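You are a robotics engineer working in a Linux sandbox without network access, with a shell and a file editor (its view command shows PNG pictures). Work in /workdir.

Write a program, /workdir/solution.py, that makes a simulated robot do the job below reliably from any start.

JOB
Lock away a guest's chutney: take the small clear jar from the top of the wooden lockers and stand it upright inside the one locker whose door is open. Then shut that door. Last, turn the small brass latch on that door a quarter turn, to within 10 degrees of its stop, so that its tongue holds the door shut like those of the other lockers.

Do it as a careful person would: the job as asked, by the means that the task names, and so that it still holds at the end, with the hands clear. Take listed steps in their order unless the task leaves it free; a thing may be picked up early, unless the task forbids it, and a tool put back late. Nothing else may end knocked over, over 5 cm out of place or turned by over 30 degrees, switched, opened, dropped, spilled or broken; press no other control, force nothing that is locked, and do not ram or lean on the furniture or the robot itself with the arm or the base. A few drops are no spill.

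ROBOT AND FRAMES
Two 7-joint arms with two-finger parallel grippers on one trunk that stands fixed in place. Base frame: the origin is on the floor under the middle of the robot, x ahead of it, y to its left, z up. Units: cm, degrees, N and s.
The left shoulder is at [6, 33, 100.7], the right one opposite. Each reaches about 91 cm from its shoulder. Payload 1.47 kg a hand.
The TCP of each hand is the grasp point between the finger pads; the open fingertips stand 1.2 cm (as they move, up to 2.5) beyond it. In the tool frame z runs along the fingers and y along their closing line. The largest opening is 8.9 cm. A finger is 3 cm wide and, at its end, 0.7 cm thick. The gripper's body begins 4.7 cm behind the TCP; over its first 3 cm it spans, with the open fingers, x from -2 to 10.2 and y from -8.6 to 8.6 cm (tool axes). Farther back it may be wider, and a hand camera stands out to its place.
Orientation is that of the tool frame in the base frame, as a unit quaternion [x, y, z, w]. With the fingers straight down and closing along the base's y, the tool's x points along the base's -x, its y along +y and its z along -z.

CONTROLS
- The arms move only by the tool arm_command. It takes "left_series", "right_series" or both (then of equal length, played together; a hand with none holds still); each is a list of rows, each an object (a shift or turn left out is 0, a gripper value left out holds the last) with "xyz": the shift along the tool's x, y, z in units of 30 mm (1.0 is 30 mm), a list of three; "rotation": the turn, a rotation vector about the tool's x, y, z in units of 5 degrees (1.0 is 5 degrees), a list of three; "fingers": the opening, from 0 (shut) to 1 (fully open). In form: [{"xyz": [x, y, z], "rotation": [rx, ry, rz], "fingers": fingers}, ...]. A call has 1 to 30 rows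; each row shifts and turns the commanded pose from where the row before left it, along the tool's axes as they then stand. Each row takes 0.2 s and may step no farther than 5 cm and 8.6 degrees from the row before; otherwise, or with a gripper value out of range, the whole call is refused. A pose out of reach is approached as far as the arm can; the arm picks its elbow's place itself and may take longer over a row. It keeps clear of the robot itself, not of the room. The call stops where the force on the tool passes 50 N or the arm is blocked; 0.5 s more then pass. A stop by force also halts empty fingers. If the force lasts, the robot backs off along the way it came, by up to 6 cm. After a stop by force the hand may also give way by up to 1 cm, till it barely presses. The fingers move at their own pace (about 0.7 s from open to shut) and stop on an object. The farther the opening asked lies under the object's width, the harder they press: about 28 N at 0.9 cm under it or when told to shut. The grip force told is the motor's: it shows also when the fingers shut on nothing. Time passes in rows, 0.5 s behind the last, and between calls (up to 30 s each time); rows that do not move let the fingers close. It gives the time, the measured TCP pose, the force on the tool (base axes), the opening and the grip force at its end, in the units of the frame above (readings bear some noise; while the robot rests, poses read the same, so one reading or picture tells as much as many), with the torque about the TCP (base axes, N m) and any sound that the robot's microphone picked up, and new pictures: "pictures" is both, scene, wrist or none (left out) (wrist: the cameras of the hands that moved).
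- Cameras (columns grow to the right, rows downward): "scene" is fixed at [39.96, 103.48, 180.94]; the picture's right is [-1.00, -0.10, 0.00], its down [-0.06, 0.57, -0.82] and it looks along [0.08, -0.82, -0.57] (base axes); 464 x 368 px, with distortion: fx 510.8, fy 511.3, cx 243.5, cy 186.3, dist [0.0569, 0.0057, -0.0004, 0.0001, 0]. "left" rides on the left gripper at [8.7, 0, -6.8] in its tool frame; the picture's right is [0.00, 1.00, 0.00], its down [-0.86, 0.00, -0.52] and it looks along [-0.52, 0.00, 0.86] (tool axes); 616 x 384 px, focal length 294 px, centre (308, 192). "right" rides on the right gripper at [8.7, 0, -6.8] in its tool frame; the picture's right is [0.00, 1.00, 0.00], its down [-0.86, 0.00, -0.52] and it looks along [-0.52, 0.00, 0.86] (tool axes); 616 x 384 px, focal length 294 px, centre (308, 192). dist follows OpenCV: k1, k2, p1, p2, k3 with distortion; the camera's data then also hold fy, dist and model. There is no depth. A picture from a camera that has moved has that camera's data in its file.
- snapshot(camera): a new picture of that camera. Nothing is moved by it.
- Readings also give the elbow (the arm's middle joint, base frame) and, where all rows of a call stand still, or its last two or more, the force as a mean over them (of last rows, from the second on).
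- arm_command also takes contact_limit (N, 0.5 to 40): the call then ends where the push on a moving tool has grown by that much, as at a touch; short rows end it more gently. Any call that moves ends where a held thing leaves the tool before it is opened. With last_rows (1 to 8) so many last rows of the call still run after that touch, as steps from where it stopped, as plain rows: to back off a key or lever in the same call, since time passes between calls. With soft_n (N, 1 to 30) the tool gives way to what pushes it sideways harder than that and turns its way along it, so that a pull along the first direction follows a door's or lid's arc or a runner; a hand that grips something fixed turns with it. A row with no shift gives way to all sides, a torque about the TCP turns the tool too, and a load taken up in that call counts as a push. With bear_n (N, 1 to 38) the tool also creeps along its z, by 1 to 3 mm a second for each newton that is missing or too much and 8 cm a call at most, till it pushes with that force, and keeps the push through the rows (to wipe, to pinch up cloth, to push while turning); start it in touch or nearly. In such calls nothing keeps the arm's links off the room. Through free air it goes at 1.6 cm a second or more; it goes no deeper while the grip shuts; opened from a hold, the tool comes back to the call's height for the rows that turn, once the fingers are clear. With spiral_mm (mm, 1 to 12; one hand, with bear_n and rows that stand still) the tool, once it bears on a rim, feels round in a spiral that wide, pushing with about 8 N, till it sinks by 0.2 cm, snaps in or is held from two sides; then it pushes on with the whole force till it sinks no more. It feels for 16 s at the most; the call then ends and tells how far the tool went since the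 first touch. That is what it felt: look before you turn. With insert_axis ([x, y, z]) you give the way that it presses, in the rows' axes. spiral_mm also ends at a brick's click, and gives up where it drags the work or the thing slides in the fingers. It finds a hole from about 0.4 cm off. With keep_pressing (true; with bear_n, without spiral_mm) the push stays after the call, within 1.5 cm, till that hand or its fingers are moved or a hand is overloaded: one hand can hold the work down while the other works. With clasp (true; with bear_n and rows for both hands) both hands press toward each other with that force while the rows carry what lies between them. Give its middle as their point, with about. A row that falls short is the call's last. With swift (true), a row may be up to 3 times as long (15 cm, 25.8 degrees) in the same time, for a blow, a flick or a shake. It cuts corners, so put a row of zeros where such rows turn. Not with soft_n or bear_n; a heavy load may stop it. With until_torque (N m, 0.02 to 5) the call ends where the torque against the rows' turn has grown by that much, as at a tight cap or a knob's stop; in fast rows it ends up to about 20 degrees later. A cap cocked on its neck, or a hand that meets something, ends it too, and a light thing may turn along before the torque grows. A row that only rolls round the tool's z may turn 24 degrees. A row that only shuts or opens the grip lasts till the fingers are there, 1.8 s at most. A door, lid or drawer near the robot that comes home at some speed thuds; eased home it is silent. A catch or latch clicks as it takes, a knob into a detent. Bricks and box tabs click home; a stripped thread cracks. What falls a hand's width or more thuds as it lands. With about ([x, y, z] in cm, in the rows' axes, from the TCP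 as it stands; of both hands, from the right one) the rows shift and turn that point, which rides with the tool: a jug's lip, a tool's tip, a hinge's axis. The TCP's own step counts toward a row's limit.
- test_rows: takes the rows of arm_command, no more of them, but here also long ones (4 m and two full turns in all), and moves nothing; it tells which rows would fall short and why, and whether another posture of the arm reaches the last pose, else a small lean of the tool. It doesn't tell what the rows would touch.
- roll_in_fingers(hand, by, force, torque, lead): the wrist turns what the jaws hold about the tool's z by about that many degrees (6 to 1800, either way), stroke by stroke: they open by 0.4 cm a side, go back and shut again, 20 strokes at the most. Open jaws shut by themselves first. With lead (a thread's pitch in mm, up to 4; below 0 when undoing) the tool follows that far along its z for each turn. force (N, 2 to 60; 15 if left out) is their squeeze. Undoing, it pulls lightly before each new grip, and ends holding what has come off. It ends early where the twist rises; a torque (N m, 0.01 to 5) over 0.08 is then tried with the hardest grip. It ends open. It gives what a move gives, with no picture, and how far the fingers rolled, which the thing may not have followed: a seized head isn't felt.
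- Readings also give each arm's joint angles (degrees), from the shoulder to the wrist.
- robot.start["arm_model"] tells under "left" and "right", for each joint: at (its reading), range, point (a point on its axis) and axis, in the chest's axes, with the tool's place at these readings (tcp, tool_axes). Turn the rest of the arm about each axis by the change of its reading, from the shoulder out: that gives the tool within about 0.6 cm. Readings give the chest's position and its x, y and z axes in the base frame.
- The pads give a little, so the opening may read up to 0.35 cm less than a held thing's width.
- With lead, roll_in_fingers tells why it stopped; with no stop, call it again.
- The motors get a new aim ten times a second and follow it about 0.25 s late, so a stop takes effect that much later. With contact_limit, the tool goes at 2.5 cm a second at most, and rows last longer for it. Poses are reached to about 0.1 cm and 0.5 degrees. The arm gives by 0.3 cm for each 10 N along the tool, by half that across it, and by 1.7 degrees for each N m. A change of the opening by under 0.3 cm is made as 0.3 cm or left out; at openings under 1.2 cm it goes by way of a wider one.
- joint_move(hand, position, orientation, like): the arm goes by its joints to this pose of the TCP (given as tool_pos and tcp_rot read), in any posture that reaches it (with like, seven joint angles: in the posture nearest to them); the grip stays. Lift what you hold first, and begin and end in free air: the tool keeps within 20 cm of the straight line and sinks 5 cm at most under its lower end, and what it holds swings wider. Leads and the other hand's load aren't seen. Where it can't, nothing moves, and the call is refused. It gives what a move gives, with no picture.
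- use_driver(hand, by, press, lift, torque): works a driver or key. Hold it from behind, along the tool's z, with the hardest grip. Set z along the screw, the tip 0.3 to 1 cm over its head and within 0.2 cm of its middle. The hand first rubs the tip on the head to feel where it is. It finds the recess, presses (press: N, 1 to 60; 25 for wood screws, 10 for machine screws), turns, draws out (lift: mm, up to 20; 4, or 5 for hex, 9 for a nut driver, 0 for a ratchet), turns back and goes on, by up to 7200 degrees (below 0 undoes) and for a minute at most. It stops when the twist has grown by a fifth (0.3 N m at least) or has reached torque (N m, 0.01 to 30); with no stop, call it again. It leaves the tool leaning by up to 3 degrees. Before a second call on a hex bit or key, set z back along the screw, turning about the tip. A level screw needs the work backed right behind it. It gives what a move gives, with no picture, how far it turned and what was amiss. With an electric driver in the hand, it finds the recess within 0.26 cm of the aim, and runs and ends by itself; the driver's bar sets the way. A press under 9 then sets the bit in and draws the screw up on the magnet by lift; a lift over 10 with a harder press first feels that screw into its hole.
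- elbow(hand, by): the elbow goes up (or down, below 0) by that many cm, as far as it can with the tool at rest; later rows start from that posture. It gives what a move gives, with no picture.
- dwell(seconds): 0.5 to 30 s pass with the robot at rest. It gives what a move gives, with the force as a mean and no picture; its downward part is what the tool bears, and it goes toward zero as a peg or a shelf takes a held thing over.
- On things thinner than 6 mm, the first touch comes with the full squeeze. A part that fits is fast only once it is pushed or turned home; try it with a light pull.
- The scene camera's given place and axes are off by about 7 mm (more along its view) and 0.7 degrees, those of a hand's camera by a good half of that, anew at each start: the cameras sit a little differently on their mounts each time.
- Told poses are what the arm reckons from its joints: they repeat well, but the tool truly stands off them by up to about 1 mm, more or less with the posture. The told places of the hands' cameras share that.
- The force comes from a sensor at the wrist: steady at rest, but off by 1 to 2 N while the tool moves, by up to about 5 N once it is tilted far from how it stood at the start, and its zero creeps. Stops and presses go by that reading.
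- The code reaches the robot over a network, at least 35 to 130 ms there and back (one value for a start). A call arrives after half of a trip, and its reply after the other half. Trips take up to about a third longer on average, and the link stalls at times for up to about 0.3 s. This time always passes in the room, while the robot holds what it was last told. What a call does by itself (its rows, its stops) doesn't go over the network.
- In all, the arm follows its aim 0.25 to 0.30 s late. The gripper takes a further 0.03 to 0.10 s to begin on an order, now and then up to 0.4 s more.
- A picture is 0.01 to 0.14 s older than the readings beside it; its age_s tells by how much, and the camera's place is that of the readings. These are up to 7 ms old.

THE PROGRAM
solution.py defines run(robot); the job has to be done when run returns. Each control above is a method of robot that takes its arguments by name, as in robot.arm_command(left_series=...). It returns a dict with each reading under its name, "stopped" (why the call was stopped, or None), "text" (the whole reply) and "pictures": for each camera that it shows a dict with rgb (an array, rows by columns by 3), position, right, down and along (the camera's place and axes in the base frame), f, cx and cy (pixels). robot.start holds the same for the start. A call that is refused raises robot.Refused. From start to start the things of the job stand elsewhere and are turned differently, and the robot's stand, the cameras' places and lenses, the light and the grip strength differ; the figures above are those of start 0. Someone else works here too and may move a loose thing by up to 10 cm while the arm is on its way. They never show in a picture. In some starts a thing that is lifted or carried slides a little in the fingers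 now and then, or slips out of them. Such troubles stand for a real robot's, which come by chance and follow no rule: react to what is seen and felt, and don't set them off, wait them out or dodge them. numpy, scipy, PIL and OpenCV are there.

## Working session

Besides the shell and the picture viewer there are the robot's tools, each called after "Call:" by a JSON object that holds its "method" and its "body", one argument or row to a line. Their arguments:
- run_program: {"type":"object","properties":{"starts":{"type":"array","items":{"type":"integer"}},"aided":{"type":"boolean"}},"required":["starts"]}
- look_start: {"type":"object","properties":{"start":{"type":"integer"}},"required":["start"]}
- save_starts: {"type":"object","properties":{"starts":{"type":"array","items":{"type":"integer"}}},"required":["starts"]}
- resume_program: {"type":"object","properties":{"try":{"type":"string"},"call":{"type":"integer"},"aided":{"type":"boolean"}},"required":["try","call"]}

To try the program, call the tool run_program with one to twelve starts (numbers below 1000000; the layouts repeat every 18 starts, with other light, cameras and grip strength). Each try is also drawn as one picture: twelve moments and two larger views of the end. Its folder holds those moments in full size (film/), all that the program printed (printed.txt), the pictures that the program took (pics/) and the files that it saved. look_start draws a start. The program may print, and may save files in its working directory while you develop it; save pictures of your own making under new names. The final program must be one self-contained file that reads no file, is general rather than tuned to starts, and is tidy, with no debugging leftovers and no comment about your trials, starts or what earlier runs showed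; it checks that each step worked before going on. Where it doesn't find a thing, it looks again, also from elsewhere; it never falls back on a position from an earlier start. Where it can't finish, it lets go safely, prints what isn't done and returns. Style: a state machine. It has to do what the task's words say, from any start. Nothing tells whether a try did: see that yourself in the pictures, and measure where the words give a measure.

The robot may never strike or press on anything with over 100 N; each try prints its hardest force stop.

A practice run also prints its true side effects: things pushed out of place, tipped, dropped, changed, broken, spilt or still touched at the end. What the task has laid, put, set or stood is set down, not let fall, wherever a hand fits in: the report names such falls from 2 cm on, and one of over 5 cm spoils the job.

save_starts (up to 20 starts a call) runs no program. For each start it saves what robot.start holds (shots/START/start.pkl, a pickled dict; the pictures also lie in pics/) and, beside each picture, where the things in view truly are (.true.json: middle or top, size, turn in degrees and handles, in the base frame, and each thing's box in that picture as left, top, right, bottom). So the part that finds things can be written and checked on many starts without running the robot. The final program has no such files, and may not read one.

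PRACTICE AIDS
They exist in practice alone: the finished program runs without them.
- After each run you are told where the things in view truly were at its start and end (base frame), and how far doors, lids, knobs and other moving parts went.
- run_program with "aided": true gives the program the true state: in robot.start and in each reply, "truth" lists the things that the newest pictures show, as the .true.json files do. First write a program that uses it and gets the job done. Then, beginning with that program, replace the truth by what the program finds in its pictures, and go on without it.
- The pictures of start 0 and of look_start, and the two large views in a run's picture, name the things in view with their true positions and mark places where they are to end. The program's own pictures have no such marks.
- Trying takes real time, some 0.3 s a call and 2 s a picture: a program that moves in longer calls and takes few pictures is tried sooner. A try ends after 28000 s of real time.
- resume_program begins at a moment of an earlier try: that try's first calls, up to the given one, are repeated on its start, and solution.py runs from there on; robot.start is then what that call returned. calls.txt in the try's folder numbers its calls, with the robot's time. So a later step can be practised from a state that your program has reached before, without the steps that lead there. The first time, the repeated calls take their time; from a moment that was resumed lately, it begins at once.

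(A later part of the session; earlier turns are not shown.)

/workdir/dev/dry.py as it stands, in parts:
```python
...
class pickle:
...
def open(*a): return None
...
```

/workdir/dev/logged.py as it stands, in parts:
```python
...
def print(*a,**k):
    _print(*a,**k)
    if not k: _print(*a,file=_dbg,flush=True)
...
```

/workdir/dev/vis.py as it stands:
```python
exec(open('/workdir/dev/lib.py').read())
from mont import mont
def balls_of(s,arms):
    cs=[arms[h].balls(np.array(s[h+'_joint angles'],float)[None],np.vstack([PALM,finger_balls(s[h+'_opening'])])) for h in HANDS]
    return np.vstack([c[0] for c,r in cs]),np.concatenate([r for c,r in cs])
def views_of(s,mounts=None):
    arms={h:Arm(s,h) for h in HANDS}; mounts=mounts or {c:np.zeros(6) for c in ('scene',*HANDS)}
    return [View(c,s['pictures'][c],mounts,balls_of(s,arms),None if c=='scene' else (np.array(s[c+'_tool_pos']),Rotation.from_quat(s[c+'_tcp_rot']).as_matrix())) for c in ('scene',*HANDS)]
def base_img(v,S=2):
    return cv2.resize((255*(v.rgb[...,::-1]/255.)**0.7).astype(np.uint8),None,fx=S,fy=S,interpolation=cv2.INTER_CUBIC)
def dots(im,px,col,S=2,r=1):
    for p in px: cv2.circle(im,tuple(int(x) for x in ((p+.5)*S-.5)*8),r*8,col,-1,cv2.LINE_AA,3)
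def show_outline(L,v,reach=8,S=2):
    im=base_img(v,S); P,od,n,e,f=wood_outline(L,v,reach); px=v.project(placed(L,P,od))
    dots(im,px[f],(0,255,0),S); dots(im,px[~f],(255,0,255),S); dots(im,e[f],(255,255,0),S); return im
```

```bash
cd /workdir; for s in 11 13 17; do echo "--- $s"; cat runs/014_start$s/dbg.txt | cut -c1-200; done; cat dev/show.py
```

```text
--- 11
== survey call 1 t 0.0
Lockers at (74.5, 0.5), turned -44.7; door 1 is open by 85.
== seek call 1 t 0.0
Jar upright at [  7.4 -35.5] on the lockers.
== fetch call 1 t 0.0
   plan right [-29.13  27.27   4.28  13.93  -0.7    1.54   0.6    1.  ] [-79.54 -41.63  88.43  79.83 -20.79  93.92  82.32] 5.9 2.2
== carry call 26 t 32.3
   hold [  6.55 -35.3  112.89] [-0.02 -0.14 -0.06] 0.91 6.16
   hold [  4.01 -33.81 114.47] [-0.01 -0.14 -0.08] 0.88 6.16
   hold [ -7.12 -27.18 114.45] [-0.04 -0.16 -0.03] 0.91 6.16
   hold [ -7.32 -16.32  82.87] [ 0.02 -0.18 -0.08] 0.7 6.16
   hold [ 13.36 -15.47  80.89] [ 0.05 -0.21 -0.1 ] 0.89 6.16
== set_down call 36 t 41.8
   hold [ 13.36 -15.47  80.89] [ 0.04 -0.21 -0.11] 0.8 6.16
   STOPPED 37 arm_command stopped in row 15 (right hand): the force on the tool changed by as much as was asked; the commanded pose now  45.7
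   hold [ 13.43 -15.49  77.89] [ 0.05 -0.2  -0.06] 0.89 6.16
== seek call 44 t 52.0
Jar upright at [ 14.1 -15.6] in the locker.
== shut call 44 t 52.0
   plan left [24.21 13.36  8.19 10.   23.45 24.93] [ -32.88   63.37   43.54   49.14   34.6   114.11 -132.25] 2.0 4.2
   STOPPED 64 arm_command stopped in row 12 (left hand): the force on the tool changed by as much as was asked; the commanded pose now l 95.6
== latch call 66 t 97.4
   plan right [-0.07  0.48  7.  ] [ 10.8   41.81  54.36 121.5  -96.96 124.04 150.33] 5.4 3.2
Setback in trying to turn the latch: the fingers shut to 2.1 cm.
== shut call 93 t 138.8
   plan right [22.59 -3.33  0.15 72.13 10.   11.7 ] [ -0.48  36.78  72.8  112.38 -96.02 122.03 143.9 ] 1.1 4.2
   STOPPED 96 arm_command stopped in row 19 (right hand): the force on the tool changed by as much as was asked; the commanded pose now  152.5
== latch call 98 t 154.1
   plan right [-0.04  0.48  7.  ] [  9.64  42.87  55.84 121.54 -97.84 125.23 150.17] 3.6 3.2
   STOPPED 121 arm_command stopped in row 3 (right hand): the torque grew by the amount asked; the commanded pose is now the measured one 190.0
== clear call 125 t 194.5
Done: the jar is locked away.
--- 13
== survey call 1 t 0.0
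Lockers at (57.2, 17.9), turned -0.0; door 1 is open by 85.
== seek call 1 t 0.0
Jar upright at [ 14.5 -26.9] on the lockers.
== fetch call 1 t 0.0
   plan right [35.4  27.07  4.79 15.26 -0.28  0.   -0.84  0.77] [ 38.15 -14.22 -20.83 116.52  39.97  20.65 -50.8 ] 7.2 2.2
== carry call 23 t 26.8
   hold [ 13.94 -26.84 112.88] [ 0.    0.19 -0.04] 0.92 6.17
   hold [ 11.46 -28.46 112.82] [0.02 0.14 0.02] 0.9 6.17
   hold [ -7.15 -44.1  112.79] [ 0.02  0.19 -0.03] 0.9 6.17
   hold [ -7.28 -16.09  82.85] [0.03 0.16 0.03] 0.88 6.17
   hold [ 14.67 -15.06  80.87] [0.07 0.18 0.02] 0.9 6.17
== set_down call 33 t 36.0
   hold [ 14.67 -15.06  80.87] [0.07 0.17 0.01] 0.88 6.17
   STOPPED 34 arm_command stopped in row 15 (right hand): the force on the tool changed by as much as was asked; the commanded pose now  39.8
   hold [ 14.68 -15.08  77.8 ] [0.05 0.18 0.  ] 0.92 6.17
== seek call 41 t 46.0
Jar upright at [ 15.3 -14.9] in the locker.
== shut call 41 t 46.0
   plan left [ 19.57 -19.29 -16.18  10.95  30.14  -7.64] [ -32.02    4.34    4.16  125.16   51.87  112.72 -133.91] 4.4 3.6
   STOPPED 62 arm_command stopped in row 12 (left hand): the force on the tool changed by as much as was asked; the commanded pose now l 90.1
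== latch call 64 t 92.5
   plan left [-0.19  0.37  6.97] [-83.91 -60.25 148.34 103.44  88.51 -61.12 -17.39] 4.9 3.2
   REFUSED joint_move it found no way there; nothing moved
Setback in trying to turn the latch: the way on isn't clear.
== shut call 72 t 104.0
   plan left [23.68 50.76 -0.67 50.29 16.38 -5.76] [-69.44 -33.2  133.06 110.96 104.39 -46.48 -43.48] 1.2 4.3
   STOPPED 79 arm_command stopped in row 18 (left hand): the force on the tool changed by as much as was asked; the commanded pose now l 122.1
== latch call 81 t 123.7
   plan left [0.06 0.12 7.  ] [-83.12 -60.37 147.47 103.58  89.18 -60.26 -17.57] 4.0 3.2
   REFUSED joint_move it found no way there; nothing moved
   STOPPED 105 arm_command stopped in row 3 (left hand): the torque grew by the amount asked; the commanded pose is now the measured one 159.2
== clear call 109 t 163.0
Done: the jar is locked away.
--- 17
== survey call 1 t 0.0
Lockers at (57.2, 17.9), turned -0.2; door 1 is open by 85.
== seek call 1 t 0.0
Jar upright at [23.8 -7. ] on the lockers.
== fetch call 1 t 0.0
   plan left [-19.83  44.86   0.2   11.45 -22.23   0.83] [17.59 12.77 -2.98 76.    5.88 46.35 -7.38] 12.9 1.3
== carry call 24 t 31.7
   hold [ 23.4   -6.79 118.3 ] [0.07 0.12 0.18] 0.67 5.19
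   hold [ 21.95  -6.68 119.27] [ 0.11  0.01 -0.04] 0.71 5.19
   hold [ 11.06 -22.2  119.51] [ 0.09  0.   -0.14] 0.69 5.19
   hold [ 10.99 -21.99 118.37] [ 0.07  0.02 -0.02] 0.65 5.19
== set_down call 32 t 37.6
   hold [ 10.99 -21.99 118.37] [ 0.07  0.   -0.02] 0.65 5.19
   STOPPED 33 arm_command stopped in row 16 (left hand): the force on the tool changed by as much as was asked; the commanded pose now l 41.7
   hold [ 10.98 -22.06 115.36] [ 0.11  0.04 -0.04] 0.67 5.19
== seek call 38 t 45.4
Jar upright at [ 11.4 -22.1] on the lockers.
== fetch call 38 t 45.4
   plan left [-5.02 26.65  8.57 12.14  0.77  0.33 -0.01  0.97] [110.72  -6.62 -62.52 101.97 -66.97  45.29  75.26] 6.0 2.2
   strayed
   strayed
Setback in trying to take the jar: it is 5.1 cm from where it was.
== seek call 54 t 69.5
Jar upright at [ 11.7 -31.4] on the lockers.
== fetch call 56 t 69.5
   plan left [-2.44 22.57  8.93 13.19  1.29  1.18  0.62  1.  ] [ 62.51  12.36 -10.29  85.37 -64.53  49.88  80.52] 5.5 2.2
== carry call 71 t 86.5
   hold [ 11.28 -31.61 112.74] [ 0.01  0.03 -0.04] 0.98 6.16
   hold [  8.28 -31.44 113.81] [ 0.07  0.04 -0.08] 0.96 6.16
   hold [ -7.12 -22.01 113.83] [0.01 0.07 0.05] 0.96 6.16
   hold [ -7.13 -15.11  82.78] [-0.11  0.13 -0.2 ] 0.98 6.16
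   hold [ 12.52 -13.5   80.63] [-0.05  0.03 -0.14] 0.96 6.16
== set_down call 81 t 96.5
   hold [ 12.52 -13.5   80.63] [-0.05  0.02 -0.13] 0.92 6.16
   STOPPED 82 arm_command stopped in row 15 (left hand): the force on the tool changed by as much as was asked; the commanded pose now l 100.3
   hold [ 12.55 -13.57  77.83] [-0.07  0.06 -0.17] 0.94 6.16
== seek call 89 t 106.7
Jar upright at [ 13.1 -13.4] in the locker.
== shut call 89 t 106.7
   plan left [ 22.38  -4.89   2.13  32.39  20.27 -31.92] [  78.81  -39.12  -83.24  120.8  -159.75  -68.32  111.97] 3.7 3.8
   STOPPED 101 arm_command stopped in row 13 (left hand): the force on the tool changed by as much as was asked; the commanded pose now l 138.9
== latch call 103 t 140.8
   plan left [0.   0.98 6.95] [107.72  35.32 -45.89 122.43 -98.71  58.21 -23.87] 5.5 3.2
   STOPPED 132 arm_command stopped in row 4 (left hand): the torque grew by the amount asked; the commanded pose is now the measured one 184.3
== clear call 136 t 188.0
Done: the jar is locked away.
import pickle,sys,numpy as np
np.set_printoptions(precision=1,suppress=True,linewidth=220)
run,h,a,b=sys.argv[1],sys.argv[2],int(sys.argv[3]),int(sys.argv[4])
log=pickle.load(open(f'/workdir/runs/{run}/log.pkl','rb'))
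for i,(n,k,r) in enumerate(log):
    if a<=i<=b and 'time' in r:
        J=[(t['centre'],t['tilt']) for t in r.get('truth',[]) if t['name']=='chutney jar']; La=[t['now'] for t in r.get('truth',[]) if t['name'] in('room one locker latch','room one locker door')]
        rows=k.get(h+'_series',[])
        print(i,n[:5],len(rows),[x['fingers'] for x in rows if 'fingers' in x],r['time'],r[h+'_tool_pos'],'op',r[h+'_opening'],'gf',r[h+'_grasp_force'],'F',r[h+'_contact_force'],'T',r[h+'_torque'],J[:1],La,(r['stopped'] or '')[:60])
```

View /workdir/runs/014_start11/film.png

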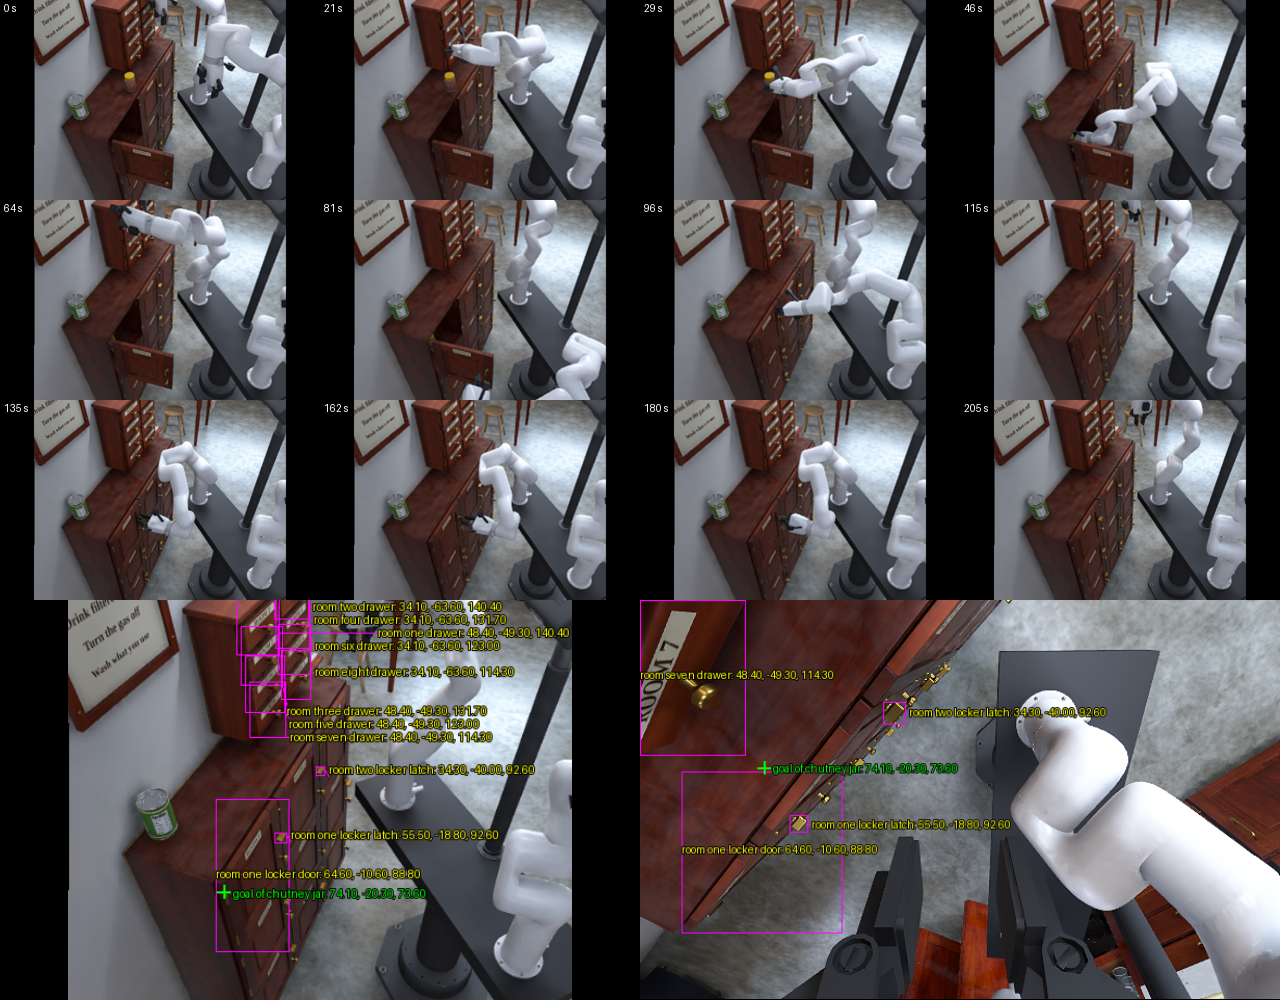

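```bash
cd /workdir; python3 dev/show.py 014_start11 right 80 125 | cut -c1-230; echo; python3 dev/show.py 014_start13 left 62 74| cut -c1-230
python3 - <<'P'
import pickle,numpy as np
log=pickle.load(open('runs/014_start13/log.pkl','rb'))
for i in range(62,92):
    n,k,r=log[i]
    if 'time' in r: print(i,n,np.round(k.get('like',[]),0),r['left_joint angles'])
print()
log=pickle.load(open('runs/014_start17/log.pkl','rb'))
for i in range(37,56):
    n,k,r=log[i]
    if 'time' in r: print(i,n,np.round(k.get('like',[]),0),r['left_joint angles'])
P
```

```text
80 joint 0 [] 121.9 [29.9, -19.43, 84.27] op 3.04 gf 0.1 F [0.6, 0.5, -0.4] T [-0.03, -0.01, -0.11] [([73.5, -20.3, 78.5], 0)] [-0.0, 90.0] 
81 joint 0 [] 123.1 [39.77, -15.29, 86.86] op 3.04 gf 0.1 F [0.1, 0.6, -0.2] T [-0.01, -0.02, -0.06] [([73.5, -20.3, 78.5], 0)] [-0.0, 90.0] 
82 joint 0 [] 124.5 [48.54, -11.55, 92.62] op 3.04 gf 0.0 F [0.1, 0.4, -0.3] T [-0.02, -0.05, -0.04] [([73.5, -20.3, 78.5], 0)] [-0.0, 90.0] 
84 arm_c 5 [] 126.4 [51.27, -14.5, 92.52] op 3.04 gf 0.1 F [0.3, 0.5, -0.1] T [0.0, -0.02, -0.08] [([73.5, -20.3, 78.5], 0)] [-0.0, 90.0] 
86 arm_c 13 [] 129.9 [53.4, -16.61, 92.5] op 3.04 gf 0.1 F [0.3, 0.9, 0.0] T [0.02, -0.01, -0.13] [([73.5, -20.3, 78.5], 0)] [-0.0, 90.0] 
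87 dwell 0 [] 131.0 [53.4, -16.6, 92.51] op 3.04 gf 0.1 F [0.1, 0.7, -0.3] T [-0.01, -0.04, -0.09] [([73.5, -20.3, 78.5], 0)] [-0.0, 90.0] 
88 arm_c 4 [0.0] 132.6 [53.47, -16.41, 92.49] op 2.12 gf 27.7 F [3.8, 3.9, -0.2] T [-0.02, -0.03, -0.03] [([73.5, -20.3, 78.5], 0)] [0.2, 90.0] 
89 arm_c 4 [0.46292134831460674] 134.7 [53.48, -16.42, 92.49] op 4.12 gf 0.0 F [0.4, 0.5, -0.2] T [-0.01, -0.03, -0.1] [([73.5, -20.3, 78.5], 0)] [0.2, 90.0] 
92 arm_c 15 [] 138.8 [49.8, -8.64, 95.96] op 4.12 gf 0.1 F [0.3, 0.7, -0.2] T [0.0, -0.03, -0.11] [([73.5, -20.3, 78.5], 0)] [0.2, 90.0] 
93 arm_c 4 [0.0] 145.1 [49.77, -8.63, 95.94] op 0.0 gf 15.6 F [0.5, 0.6, -0.3] T [-0.02, -0.04, -0.12] [([73.5, -20.3, 78.5], 0)] [0.2, 90.0] 
94 joint 0 [] 146.2 [50.44, -7.56, 103.17] op 0.0 gf 15.7 F [0.4, 0.5, -0.3] T [-0.03, -0.03, -0.11] [([73.5, -20.3, 78.5], 0)] [0.2, 90.0] 
95 arm_c 6 [] 148.1 [53.89, -10.93, 102.17] op 0.0 gf 16.1 F [0.4, 0.8, -0.1] T [-0.02, -0.01, -0.13] [([73.5, -20.3, 78.5], 0)] [0.2, 90.0] 
96 arm_c 21 [] 152.5 [56.61, -13.56, 102.09] op 0.0 gf 15.9 F [-0.4, 1.0, 0.0] T [-0.04, -0.04, -0.07] [([73.5, -20.3, 78.5], 0)] [-0.0, 90.0] stopped in row 19 (right hand): the force on the tool change
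97 arm_c 5 [] 154.1 [50.44, -7.51, 103.08] op 0.0 gf 15.9 F [0.5, 0.7, -0.1] T [-0.01, -0.01, -0.12] [([73.5, -20.3, 78.5], 0)] [-0.0, 90.0] 
98 joint 0 [] 158.5 [48.5, -11.6, 92.58] op 0.0 gf 16.7 F [0.4, 0.4, -0.3] T [0.0, -0.04, -0.09] [([73.5, -20.3, 78.5], 0)] [-0.0, 90.0] 
99 arm_c 4 [0.33707865168539325] 160.3 [48.55, -11.52, 92.59] op 3.01 gf 0.0 F [0.3, 1.0, -0.2] T [-0.01, -0.04, -0.13] [([73.5, -20.3, 78.5], 0)] [-0.0, 90.0] 
101 arm_c 5 [] 162.2 [51.29, -14.58, 92.52] op 3.01 gf 0.1 F [-0.2, 0.8, 0.0] T [0.02, 0.0, -0.05] [([73.5, -20.3, 78.5], 0)] [-0.0, 90.0] 
103 arm_c 12 [] 165.6 [53.35, -16.58, 92.51] op 3.01 gf 0.1 F [0.0, 0.7, -0.1] T [0.0, -0.02, -0.07] [([73.5, -20.3, 78.5], 0)] [-0.0, 90.0] 
104 dwell 0 [] 166.7 [53.35, -16.58, 92.51] op 3.01 gf 0.1 F [0.0, 0.8, -0.5] T [-0.04, -0.05, -0.08] [([73.5, -20.3, 78.5], 0)] [-0.0, 90.0] 
105 arm_c 4 [0.0] 168.5 [53.33, -16.29, 92.51] op 0.68 gf 27.6 F [1.5, 5.1, -0.5] T [-0.05, -0.05, -0.11] [([73.5, -20.3, 78.5], 0)] [-0.0, 90.0] 
106 dwell 0 [] 169.6 [53.33, -16.29, 92.51] op 0.68 gf 27.5 F [1.7, 4.6, -0.2] T [-0.01, 0.0, -0.08] [([73.5, -20.3, 78.5], 0)] [-0.0, 90.0] 
107 arm_c 5 [] 171.2 [53.32, -16.3, 92.52] op 0.68 gf 27.9 F [-2.0, 8.0, 1.3] T [0.17, 0.09, -0.07] [([73.5, -20.3, 78.5], 0)] [-0.0, 76.2] 
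108 dwell 0 [] 172.3 [53.32, -16.3, 92.52] op 0.68 gf 27.9 F [-1.9, 7.9, 1.4] T [0.17, 0.13, -0.06] [([73.5, -20.3, 78.5], 0)] [-0.0, 76.2] 
109 arm_c 5 [] 174.0 [53.31, -16.33, 92.5] op 0.68 gf 28.6 F [-3.3, 11.6, 1.2] T [0.11, 0.05, -0.09] [([73.5, -20.3, 78.5], 0)] [-0.0, 62.2] 
110 dwell 0 [] 175.0 [53.31, -16.33, 92.5] op 0.68 gf 27.9 F [-3.4, 11.5, 1.5] T [0.11, 0.06, -0.06] [([73.5, -20.3, 78.5], 0)] [-0.0, 62.1] 
111 arm_c 5 [] 176.7 [53.3, -16.34, 92.52] op 0.68 gf 28.1 F [-6.2, 12.5, 1.6] T [0.05, -0.02, -0.04] [([73.5, -20.3, 78.5], 0)] [-0.0, 48.2] 
112 dwell 0 [] 177.8 [53.3, -16.34, 92.52] op 0.68 gf 27.8 F [-6.2, 12.5, 1.4] T [0.01, -0.04, -0.02] [([73.5, -20.3, 78.5], 0)] [-0.0, 48.1] 
113 arm_c 5 [] 179.4 [53.3, -16.35, 92.55] op 0.68 gf 27.7 F [-12.9, 13.0, 2.2] T [-0.04, -0.12, -0.09] [([73.5, -20.3, 78.5], 0)] [-0.0, 34.0] 
114 dwell 0 [] 180.5 [53.3, -16.35, 92.55] op 0.68 gf 27.8 F [-13.0, 13.0, 2.5] T [-0.02, -0.08, -0.14] [([73.5, -20.3, 78.5], 0)] [-0.0, 33.9] 
115 arm_c 5 [] 182.1 [53.29, -16.37, 92.58] op 0.68 gf 27.7 F [-16.5, 15.2, 3.1] T [0.0, -0.09, -0.13] [([73.5, -20.3, 78.5], 0)] [-0.0, 19.8] 
116 dwell 0 [] 183.2 [53.29, -16.37, 92.58] op 0.68 gf 28.7 F [-16.5, 15.0, 3.0] T [-0.01, -0.07, -0.1] [([73.5, -20.3, 78.5], 0)] [-0.0, 19.8] 
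117 arm_c 5 [] 184.9 [53.31, -16.39, 92.6] op 0.68 gf 28.1 F [-22.8, 14.6, 4.0] T [-0.05, -0.13, -0.22] [([73.5, -20.3, 78.5], 0)] [-0.0, 6.2] 
118 dwell 0 [] 186.0 [53.32, -16.39, 92.6] op 0.68 gf 28.4 F [-22.8, 14.7, 3.7] T [-0.09, -0.15, -0.21] [([73.5, -20.3, 78.5], 0)] [-0.0, 6.2] 
119 arm_c 6 [] 187.8 [53.32, -16.38, 92.59] op 0.68 gf 27.7 F [-26.8, 16.5, 4.6] T [-0.07, -0.16, -0.29] [([73.5, -20.3, 78.5], 0)] [-0.0, 1.1] 
120 dwell 0 [] 188.9 [53.32, -16.38, 92.59] op 0.68 gf 27.8 F [-26.6, 16.4, 4.5] T [-0.1, -0.15, -0.29] [([73.5, -20.3, 78.5], 0)] [-0.0, 1.0] 
121 arm_c 5 [] 190.0 [53.32, -16.38, 92.59] op 0.72 gf 28.3 F [-4.0, 0.3, 2.6] T [0.01, -0.08, -0.05] [([73.5, -20.3, 78.5], 0)] [-0.0, 0.1] stopped in row 3 (right hand): the torque grew by the amount
122 arm_c 4 [0.33707865168539325] 192.3 [53.32, -16.38, 92.6] op 2.95 gf 0.0 F [0.1, 0.8, -0.1] T [0.02, -0.02, -0.1] [([73.5, -20.3, 78.5], 0)] [-0.0, 0.0] 
123 arm_c 8 [] 194.5 [48.35, -11.43, 92.61] op 2.95 gf 0.1 F [0.3, 0.7, -0.5] T [-0.03, -0.06, -0.11] [([73.5, -20.3, 78.5], 0)] [-0.0, 0.0] 
125 joint 0 [] 196.0 [47.57, -11.17, 106.1] op 2.95 gf 0.1 F [0.4, 0.4, 0.0] T [0.02, 0.0, -0.1] [([73.5, -20.3, 78.5], 0)] [-0.0, 0.0] 

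62 arm_c 13 [] 90.1 [54.42, -1.01, 103.0] op 0.0 gf 22.8 F [-0.8, 0.4, 0.4] T [-0.08, -0.03, -0.16] [([72.4, 2.9, 78.5], 0)] [-0.0, 90.0] stopped in row 12 (left hand): the force on the tool changed
63 arm_c 5 [] 92.5 [46.52, 0.02, 105.49] op 0.0 gf 23.0 F [1.0, 0.7, -0.6] T [-0.06, -0.01, -0.12] [([72.4, 2.9, 78.5], 0)] [-0.0, 90.0] 
64 joint 0 [] 95.9 [45.62, -1.22, 103.19] op 0.0 gf 22.7 F [1.6, 0.5, 0.1] T [-0.02, 0.09, -0.09] [([72.4, 2.9, 78.5], 0)] [-0.0, 90.0] 
65 joint 0 [] 97.1 [45.14, -1.13, 95.42] op 0.0 gf 22.7 F [1.4, 0.9, -0.6] T [-0.03, -0.01, -0.1] [([72.4, 2.9, 78.5], 0)] [-0.0, 90.0] 
66 arm_c 4 [] 98.5 [47.25, -8.9, 92.54] op 0.0 gf 22.7 F [2.1, 1.5, -0.7] T [0.02, -0.08, -0.23] [([72.4, 2.9, 78.5], 0)] [-0.0, 90.0] 
67 arm_c 4 [0.33707865168539325] 100.1 [47.22, -8.89, 92.53] op 3.0 gf 0.1 F [1.8, 1.2, -0.8] T [0.01, -0.14, -0.18] [([72.4, 2.9, 78.5], 0)] [-0.0, 90.0] 
68 arm_c 4 [0.5617977528089887] 101.7 [47.22, -8.9, 92.53] op 4.99 gf 0.1 F [1.9, 1.1, -0.9] T [0.01, -0.15, -0.16] [([72.4, 2.9, 78.5], 0)] [-0.0, 90.0] 
71 arm_c 7 [] 104.0 [48.73, -14.67, 92.19] op 4.99 gf 0.0 F [1.9, 1.3, -0.9] T [0.01, -0.13, -0.2] [([72.4, 2.9, 78.5], 0)] [-0.0, 90.0] 
72 arm_c 4 [0.0] 109.3 [48.73, -14.67, 92.23] op 0.0 gf 20.2 F [1.9, 1.4, -0.8] T [0.01, -0.13, -0.21] [([72.4, 2.9, 78.5], 0)] [-0.0, 90.0] 
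73 joint 0 [] 110.4 [48.56, -7.59, 104.46] op 0.0 gf 19.7 F [2.2, 1.8, -0.8] T [0.1, -0.18, -0.2] [([72.4, 2.9, 78.5], 0)] [-0.0, 90.0] 
74 joint 0 [] 112.1 [46.97, 1.65, 113.44] op 0.0 gf 19.4 F [2.5, 1.2, -1.2] T [0.13, -0.24, 0.03] [([72.4, 2.9, 78.5], 0)] [-0.0, 90.0] 
62 arm_command [] [-63.3, -28.0, 106.3, 117.1, 113.3, -8.2, -69.3]
63 arm_command [] [-34.3, -18.4, 89.7, 123.8, 115.3, -24.0, -71.1]
64 joint_move [-53. -28. 113. 120. 113. -34. -53.] [-53.0, -28.0, 112.7, 120.1, 113.2, -33.7, -53.4]
65 joint_move [-72. -38. 136. 116. 111. -44. -36.] [-71.6, -37.8, 135.7, 116.3, 111.4, -43.5, -35.5]
66 arm_command [] [-72.1, -69.0, 133.2, 103.1, 100.7, -48.1, -19.2]
67 arm_command [] [-71.9, -69.0, 133.1, 103.2, 100.6, -48.0, -19.1]
68 arm_command [] [-71.9, -69.0, 133.1, 103.2, 100.6, -48.0, -19.1]
71 arm_command [] [-82.0, -73.2, 138.3, 80.5, 106.9, -53.1, -34.9]
72 arm_command [] [-81.9, -73.2, 138.2, 80.7, 106.9, -53.1, -34.8]
73 joint_move [-79. -63. 131.  88. 109. -62. -36.] [-78.5, -63.6, 129.8, 88.2, 109.9, -60.6, -35.8]
74 joint_move [-77. -53. 124.  94. 112. -70. -37.] [-76.1, -54.8, 121.6, 94.0, 113.8, -68.9, -38.1]
75 joint_move [-75. -43. 117. 101. 114. -79. -38.] [-73.4, -44.6, 114.5, 101.2, 115.8, -77.3, -39.0]
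76 joint_move [-72. -38. 125. 106. 109. -63. -41.] [-70.4, -39.7, 122.2, 105.9, 111.4, -61.0, -41.9]
77 joint_move [-69. -33. 133. 111. 104. -46. -43.] [-70.2, -32.8, 134.3, 111.3, 103.3, -47.2, -42.5]
78 arm_command [] [-76.3, -37.7, 133.4, 107.2, 102.4, -40.6, -42.3]
79 arm_command [] [-82.0, -41.7, 133.3, 101.7, 102.9, -37.0, -43.8]
80 arm_command [] [-67.9, -33.8, 131.1, 111.4, 104.9, -45.5, -43.4]
81 joint_move [-85. -42. 151. 108. 108. -43. -42.] [-82.8, -43.8, 148.1, 107.8, 110.4, -41.7, -43.5]
82 arm_command [] [-75.2, -65.3, 137.7, 103.8, 96.4, -51.9, -18.2]
83 arm_command [] [-75.2, -65.3, 137.7, 103.8, 96.4, -51.9, -18.2]
85 arm_command [] [-79.6, -68.7, 135.6, 99.4, 94.5, -48.9, -14.6]
87 arm_command [] [-83.1, -70.1, 134.6, 96.0, 93.4, -46.2, -17.7]
88 dwell [] [-83.1, -70.1, 134.6, 96.0, 93.4, -46.2, -17.7]
89 arm_command [] [-83.1, -70.1, 134.6, 96.0, 93.4, -46.2, -17.8]
90 dwell [] [-83.1, -70.1, 134.6, 96.0, 93.4, -46.2, -17.7]
91 arm_command [] [-83.4, -70.1, 134.9, 95.8, 93.3, -46.7, -3.9]

38 joint_move [ 47.   6.  -5.  79. -19.  44.  20.] [43.9, 6.1, -2.1, 79.1, -19.2, 44.1, 21.0]
39 joint_move [ 54.   4.  -5.  73. -23.  45.  20.] [47.9, 3.7, 1.8, 72.9, -24.1, 45.3, 21.0]
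40 joint_move [ 73.   0. -24.  83. -38.  45.  39.] [48.0, 0.0, 1.0, 82.9, -38.1, 45.1, 38.7]
41 joint_move [ 69.  -2. -20.  89. -48.  45.  51.] [47.2, -2.0, 0.8, 89.1, -46.3, 44.8, 50.1]
42 joint_move [ 68.  -4. -20.  93. -53.  45.  58.] [65.2, -3.4, -17.4, 93.3, -52.8, 44.9, 58.4]
43 joint_move [ 90.  -5. -41.  98. -60.  45.  67.] [85.8, -4.8, -38.1, 97.7, -59.6, 44.8, 66.5]
44 joint_move [111.  -7. -63. 102. -67.  45.  75.] [103.5, -5.5, -56.4, 102.3, -65.8, 44.0, 74.9]
45 arm_command [] [103.4, -5.5, -56.2, 102.2, -65.6, 44.0, 74.7]
48 arm_command [] [100.0, 0.3, -58.6, 105.3, -64.7, 35.5, 78.5]
50 arm_command [] [100.0, 0.3, -58.5, 105.4, -64.7, 35.5, 78.5]
53 arm_command [] [105.0, -12.4, -52.5, 108.5, -73.4, 49.6, 80.6]
```

```bash
cd /workdir; python3 dev/show.py 014_start17 left 36 60 | cut -c1-200;  echo; python3 dev/show.py 014_start12 left 10 40 | cut -c1-200; cat runs/014_start12/dbg.txt | cut -c1-150 | head -40; ls runs/014_start17/pics | head -60 | tr '\n' ' '
```

```text
36 arm_c 6 [] 45.4 [62.75, -2.26, 121.98] op 7.22 gf 0.0 F [1.0, 0.7, 0.6] T [-0.02, 0.18, -0.13] [([68.7, -4.4, 110.5], 0)] [85.0, 90.0] 
38 joint 0 [] 52.5 [57.42, -8.0, 130.79] op 7.22 gf 0.1 F [1.0, 0.5, 0.4] T [-0.01, 0.13, -0.1] [([68.7, -4.4, 110.5], 0)] [85.0, 90.0] 
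39 joint 0 [] 54.3 [50.81, -12.07, 139.52] op 7.22 gf 0.1 F [0.9, 0.5, 1.0] T [0.04, 0.18, -0.12] [([68.7, -4.4, 110.5], 0)] [85.0, 90.0] 
40 joint 0 [] 56.3 [52.36, -8.97, 135.32] op 7.22 gf 0.0 F [1.0, 0.5, 1.2] T [0.02, 0.23, -0.12] [([68.7, -4.4, 110.5], 0)] [85.0, 90.0] 
41 joint 0 [] 57.7 [53.46, -6.77, 132.47] op 7.22 gf 0.1 F [1.2, 0.6, 0.5] T [-0.02, 0.15, -0.12] [([68.7, -4.4, 110.5], 0)] [85.0, 90.0] 
42 joint 0 [] 58.9 [54.2, -5.19, 130.45] op 7.22 gf 0.0 F [1.4, 0.4, 1.0] T [0.0, 0.21, -0.09] [([68.7, -4.4, 110.5], 0)] [85.0, 90.0] 
43 joint 0 [] 60.1 [55.24, -3.92, 127.48] op 7.22 gf 0.0 F [1.3, 0.4, 1.0] T [0.01, 0.22, -0.08] [([68.7, -4.4, 110.5], 0)] [85.0, 90.0] 
44 joint 0 [] 61.4 [56.35, -3.11, 123.03] op 7.22 gf 0.0 F [1.0, 0.6, 0.9] T [-0.03, 0.2, -0.1] [([68.7, -4.4, 110.5], 0)] [85.0, 90.0] 
45 arm_c 4 [1.0] 63.0 [56.31, -3.14, 123.12] op 8.89 gf 0.1 F [1.1, 0.5, 0.9] T [-0.01, 0.2, -0.09] [([68.7, -4.4, 110.5], 0)] [85.0, 90.0] 
48 arm_c 3 [] 64.9 [58.09, -3.26, 118.42] op 8.89 gf 0.0 F [1.3, 0.4, 1.4] T [-0.01, 0.29, -0.09] [([68.8, -8.5, 110.5], 0)] [85.0, 90.0] 
50 arm_c 4 [1.0] 66.7 [58.07, -3.27, 118.41] op 8.89 gf 0.2 F [1.3, 0.4, 1.3] T [-0.01, 0.27, -0.07] [([69.0, -13.9, 110.5], 0)] [85.0, 90.0] 
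53 arm_c 7 [] 69.5 [53.77, -2.56, 121.0] op 8.89 gf 0.0 F [0.9, 0.2, 0.9] T [0.01, 0.19, -0.05] [([69.0, -13.9, 110.5], 0)] [85.0, 90.0] 
56 joint 0 [] 76.0 [53.7, -7.49, 125.9] op 8.89 gf 0.1 F [1.2, 0.2, 1.2] T [0.01, 0.24, -0.05] [([69.0, -13.9, 110.5], 0)] [85.0, 90.0] 
57 joint 0 [] 77.4 [56.24, -12.96, 123.06] op 8.89 gf 0.1 F [1.0, 0.6, 1.1] T [-0.04, 0.2, -0.11] [([69.0, -13.9, 110.5], 0)] [85.0, 90.0] 
60 arm_c 3 [] 79.2 [58.04, -13.12, 118.17] op 8.89 gf 0.2 F [1.2, 0.3, 1.1] T [0.0, 0.2, -0.05] [([69.0, -13.9, 110.5], 0)] [85.0, 90.0] 

12 arm_c 0 [] 21.9 [28.94, 28.84, 146.37] op 8.87 gf 0.0 F [0.2, 1.0, 0.3] T [-0.13, 0.05, -0.07] [([19.8, -78.6, 110.5], 0)] [85.0, 90.0] 
14 arm_c 0 [] 23.3 [28.94, 28.84, 146.37] op 8.87 gf 0.1 F [0.3, 1.3, 0.4] T [-0.16, 0.07, -0.08] [([19.8, -78.6, 110.5], 0)] [85.0, 90.0] 
16 arm_c 0 [] 24.7 [28.94, 28.83, 146.37] op 8.87 gf 0.1 F [0.3, 0.9, 0.3] T [-0.11, 0.06, -0.07] [([15.9, -74.3, 110.5], 0)] [85.0, 90.0] 
18 arm_c 0 [] 27.0 [28.94, 28.83, 146.37] op 8.87 gf 0.0 F [0.3, 0.8, 0.1] T [-0.11, 0.06, -0.06] [([15.8, -74.2, 110.5], 0)] [85.0, 90.0] 
21 arm_c 0 [] 31.2 [28.95, 28.83, 146.37] op 8.87 gf 0.1 F [0.2, 1.1, 0.3] T [-0.14, 0.05, -0.08] [([15.8, -74.2, 110.5], 0)] [85.0, 90.0] 
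24 arm_c 0 [] 42.6 [28.94, 28.83, 146.37] op 8.87 gf 0.0 F [0.1, 0.8, 0.3] T [-0.11, 0.05, -0.06] [([15.8, -74.2, 110.5], 0)] [85.0, 90.0] 
25 joint 0 [] 43.8 [28.94, 28.83, 146.37] op 8.87 gf 0.1 F [-0.1, 0.8, 0.3] T [-0.11, 0.01, -0.04] [([15.8, -74.2, 110.5], 0)] [85.0, 90.0] 
26 joint 0 [] 44.9 [28.94, 28.84, 146.37] op 8.87 gf 0.1 F [0.0, 0.9, 0.5] T [-0.11, 0.04, -0.05] [([15.8, -74.2, 110.5], 0)] [85.0, 90.0] 
29 arm_c 0 [] 46.6 [28.94, 28.83, 146.37] op 8.87 gf 0.1 F [-0.2, 0.9, 0.6] T [-0.12, 0.01, -0.05] [([15.8, -74.2, 110.5], 0)] [85.0, 90.0] 
31 arm_c 0 [] 47.9 [28.93, 28.83, 146.37] op 8.87 gf 0.1 F [0.2, 0.6, 0.7] T [-0.08, 0.09, -0.03] [([15.8, -74.2, 110.5], 0)] [85.0, 90.0] 
33 arm_c 0 [] 49.3 [28.93, 28.84, 146.37] op 8.87 gf 0.0 F [0.2, 0.7, 0.6] T [-0.1, 0.08, -0.05] [([15.8, -74.2, 110.5], 0)] [85.0, 90.0] 
35 arm_c 0 [] 50.9 [28.93, 28.82, 146.37] op 8.87 gf 0.0 F [0.4, 0.8, 0.5] T [-0.1, 0.08, -0.04] [([15.8, -74.2, 110.5], 0)] [85.0, 90.0] 
37 arm_c 0 [] 52.3 [28.93, 28.83, 146.37] op 8.87 gf 0.0 F [0.2, 0.9, 0.6] T [-0.11, 0.08, -0.03] [([15.8, -74.2, 110.5], 0)] [85.0, 90.0] 
39 arm_c 0 [] 54.4 [28.93, 28.81, 146.37] op 8.87 gf 0.0 F [0.0, 1.0, 0.5] T [-0.13, 0.05, -0.05] [([15.8, -74.2, 110.5], 0)] [85.0, 90.0] 
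40 arm_c 0 [] 55.3 [28.93, 28.8, 146.36] op 8.87 gf 0.2 F [0.4, 1.1, 0.6] T [-0.15, 0.1, -0.07] [([15.9, -74.2, 113.2], 1)] [85.0, 90.0] 
== survey call 1 t 0.0
Lockers at (53.0, -57.2), turned -90.1; door 1 is open by 85.
== seek call 1 t 0.0
Jar upright at [ 21.6 -33. ] on the lockers.
== fetch call 1 t 0.0
   plan right [-27.23  51.28   0.32  10.59 -34.9    1.88] [-49.48 -19.99   3.41 100.65 -35.24  85.84  69.53] 7.7 2.3
Setback in trying to take the jar: it is 5.9 cm from where it was.
== seek call 22 t 31.2
Jar upright at [ 17.  -37.1] on the lockers.
== fetch call 24 t 31.2
   plan right [-58.84  49.12   0.43  10.01 -34.81   2.84] [-40.34  -5.01   0.81  83.84 -41.35 111.08  97.37] 5.8 2.8
== carry call 40 t 54.4
   hold [ 16.82 -36.69 118.37] [-0.08  0.12 -0.3 ] 0.6 5.17
   hold [ 15.23 -36.79 121.64] [-0.06  0.14 -0.39] 0.65 5.17
   hold [  9.79 -34.37 121.66] [-0.03  0.12 -0.3 ] 0.69 5.17
   hold [  9.81 -34.46 118.78] [-0.03  0.09 -0.33] 0.75 5.17
== set_down call 48 t 60.2
   hold [  9.81 -34.46 118.78] [-0.03  0.08 -0.34] 0.69 5.17
   STOPPED 49 arm_command stopped in row 15 (right hand): the force on the tool changed by as much as was asked; the commanded pose now  64.2
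   hold [  9.86 -34.5  115.65] [-0.07  0.1  -0.29] 0.73 5.17
== seek call 54 t 68.1
Jar upright at [ 10.1 -34.8] on the lockers.
== fetch call 54 t 68.1
   plan right [-13.98  27.3   12.16  11.89   0.93   0.     0.99   0.73] [-35.31 -57.22  15.2  138.16 -48.42  83.92  77.83] 5.8 2.2
== carry call 70 t 86.9
   hold [  9.42 -34.61 112.86] [ 0.04  0.02 -0.03] 0.8 6.21
   hold [  6.48 -33.9  112.92] [ 0.05  0.04 -0.06] 0.84 6.21
   hold [ -7.25 -20.39 112.94] [ 0.01  0.1  -0.17] 0.92 6.15
   hold [ -6.92 -16.05  82.95] [ 0.01  0.11 -0.18] 0.84 6.15
   hold [ 11.12 -13.85  80.89] [ 0.01  0.12 -0.15] 0.84 6.15
== set_down call 80 t 98.0
   hold [ 11.12 -13.85  80.89] [ 0.03  0.12 -0.17] 0.84 6.15
   STOPPED 81 arm_command stopped in row 14 (right hand): the force on the tool changed by as much as was asked; the commanded pose now  101.8
   hold [ 11.23 -13.78  77.99] [ 0.01  0.11 -0.15] 0.86 6.15
== seek call 88 t 108.3
Jar upright at [ 11.7 -13.5] in the locker.
== shut call 88 t 108.3
   plan right [  22.59   15.     -5.31   68.35   10.87 -156.53] [ -5.48  36.36  17.75  45.57 -15.98 120.29   8.83] 7.7 2.6
   STOPPED 101 arm_command stopped in row 13 (right hand): the force on the tool changed by as much as was asked; the commanded pose now  141.7
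== latch call 103 t 143.5
000_left.json 000_left.png 000_right.json 000_right.png 000_scene.json 000_scene.png 014_scene.json 014_scene.png 015_left.json 015_left.png 017_left.json 017_left.png 019_left.json 019_left.png 021_left.json 021_left.png 024_left.json 024_left.png 026_left.json 026_left.png 029_left.json 029_left.png 032_left.json 032_left.png 034_left.json 034_left.png 036_left.json 036_left.png 037_left.json 037_left.png 040_left.json 040_left.png 043_left.json 043_left.png 055_scene.json 055_scene.png 056_left.json 056_left.png 058_left.json 058_left.png 060_scene.json 060_scene.png 061_left.json 061_left.png 063_scene.json 063_scene.png 064_left.json 064_left.png 068_scene.json 068_scene.png 069_left.json 069_left.png 071_left.json 071_left.png 073_left.json 073_left.png 075_left.json 075_left.png 078_left.json 078_left.png 
```

```bash
cd /workdir; cat dev/locktest.py dev/lib.py dev/thingtest.py dev/plantest.py dev/data.py
```

```text
exec(open('/workdir/dev/vis.py').read())
np.set_printoptions(precision=2)
M=pickle.load(open('dev/mounts.pkl','rb')); out={}
def err(L,T): return np.r_[T.from_base([L.x,L.y,0])[:2],(L.yaw-T.yaw+180)%360-180,L.bay,L.swing-T.swing]
for i in range(int(sys.argv[1]),int(sys.argv[2])):
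    V=views_of(start(i)); T=true_lockers(truth(i)); rng=np.random.default_rng(0)
    t=time.time(); G=guess_lockers(V,rng); t1=time.time(); L=fit_lockers(G,V,(24,14,8,5,3)); t2=time.time()
    print(i,err(G,T),err(L,T),np.array(agreement(L,V)),'dm',np.array([np.abs(V[0].mounts[c]-M[i][c])[:3].max() for c in HANDS]) if i in M else '','%.1f %.1f'%(t1-t,t2-t1))
    pickle.dump((L.__dict__,V[0].mounts),open(f'shots/{i}/fit.pkl','wb'))
import sys,glob,time; sys.path.insert(0,'/workdir/dev')
from tr import *
for f in sorted(glob.glob('/workdir/src/[a-z]_*.py')): exec(compile(open(f).read(),f,'exec'))
np.set_printoptions(precision=1,suppress=True,linewidth=200)
def true_lockers(T):
    return Lockers(*lock_pose(T),0,T['room one locker door']['now'])
exec(open('/workdir/dev/vis.py').read())
np.set_printoptions(precision=2)
TIN={}
for i in range(54):
    T=truth(i)
    if 'jackfruit tin' in T: TIN[i%18]=np.array(T['jackfruit tin']['centre'])
for i in range(54):
    Ld,M=pickle.load(open(f'shots/{i}/fit.pkl','rb')); L=Lockers(**Ld); V=views_of(start(i),M); T=truth(i); t=time.time()
    def e(p,q): return '-' if p is None else (L.to_base(p)-q)[:2] if q is not None else ('at',p[:2].round(1).tolist())
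    print(i,'jar',*[e(find_jar(L,[v],TOP_Z),T['chutney jar']['centre']) for v in V],'  tin',*[e(find_tin(L,[v]),TIN.get(i%18)) for v in V],'%.1f'%(time.time()-t))
Ld,M=pickle.load(open(f'shots/1/fit.pkl','rb')); L=Lockers(**Ld);log=pickle.load(open('runs/007_start1/log.pkl','rb'));arms={h:Arm(log[0][2],h) for h in HANDS}
for k,(n,a,r) in enumerate(log):
    if 'left_opening' in r: last=r
    for c,p in r.get('pictures',{}).items():
        v=View(c,p,M,balls_of(last,arms)); T={t['name']:t for t in r['truth']}
        if k<50:
            j=find_jar(L,[v],TOP_Z); j=find_jar(L,[v],SHELF_Z) if j is None else j; tn=find_tin(L,[v]); tj=np.array(T.get('chutney jar',{'centre':[0,0,0]})['centre'])-[0,0,4.9]
            f,q=fit_lid(v,tj+[.5,.5,1],3.)
            print(k,c,None if j is None else L.to_base(j)-tj,'free',f-tj,round(q,2),'tin',None if tn is None else L.to_base(tn)-TIN[1])
        if k>=90 and c!='scene': t=time.time(); print(k,find_latch(L,v,(LATCH_Y,LATCH_Z)),T['room one locker latch']['now'],time.time()-t)
print(L.from_base(true_lockers(truth(1)).to_base([0,LATCH_Y,LATCH_Z])))
exec(open('/workdir/dev/lib.py').read())
rng=np.random.default_rng(0)
TINS={0:(15,-19),1:(11.2,-9),2:(14.6,-3),3:(14.8,-22.3),4:(14.6,-21.1),5:(23,-9.5),6:(10.7,-9),7:(22.1,-9.3),8:(22,-9.3),9:(7.3,-9),10:(14.6,-6.4),11:(22.6,-9.5),12:(14.6,-22.6),13:(14.6,-14.1),14:(23.9,-9.3),15:(14.6,-22),16:(11.3,-9),17:(14.6,-2.6)}
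def setup(i):
    s=start(i);T=truth(i);L=true_lockers(T);arms={h:Arm(s,h) for h in HANDS}
    jar=L.from_base(T['chutney jar']['centre']);jar[2]=TOP_Z
    rest={h:rest_posture(arms[h],L,arms[h].home) for h in HANDS}
    def space(h,th):
        o=HANDS[h=='left']; c,r=arms[o].balls(rest[o][None],np.vstack([PALM,finger_balls(8.9)])); return Space(L,th,(c[0],r))
    return L,arms,jar,space
if __name__=='__main__':
  for i in map(int,sys.argv[1:]):
    L,arms,jar,space=setup(i); th=((*TINS[i%18],TOP_Z,TIN_RADIUS+.3,TIN_HEIGHT),)
    print('==',i,jar,th[0][:2])
    for name,task in [(f'{n} {g}',t) for g,G in (('wall',BY_WALL),('narrow',BY_WALL_NARROWLY),('lid',BY_LID)) for n,t in (('stow',stow_task(G,jar,th)),('shift',shift_task(G,jar,th)))]:
        t=time.time(); P=sorted([p for h in HANDS for p in search(arms[h],arms[h].home,space(h,th),task,rng,1.2)[:1]],key=lambda p:p.cost)
        print('  ',name,'%.1fs'%(time.time()-t),*['%s cost %.1f clr %.1f %s'%(p.arm.hand,p.cost,p.clearance,p.choices) for p in P])
        if P and name=='stow wall' and P[0].cost<20: break
exec(open('/workdir/dev/lib.py').read())
import pickle
def shots(pattern='*'):
    for f in sorted(glob.glob(f'/workdir/dev/data/{pattern}.pkl')):
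        D=pickle.load(open(f,'rb'))
        class R: start=D['start']
        b=Body(R); b.mounts.update(D['mounts']); L=Lockers(*D['L'])
        for s in D['shots']:
            b.reading=s['reading']; J=s['J']
            foot=None if J is None else np.array([*J['centre'][:2],sum(J['foot_top_z'])/2-4.9])
            yield s['run'][:3]+s['run'][9:]+':%d'%s['call'],L,b.view(s['cam'],s['pic']),foot,b
```

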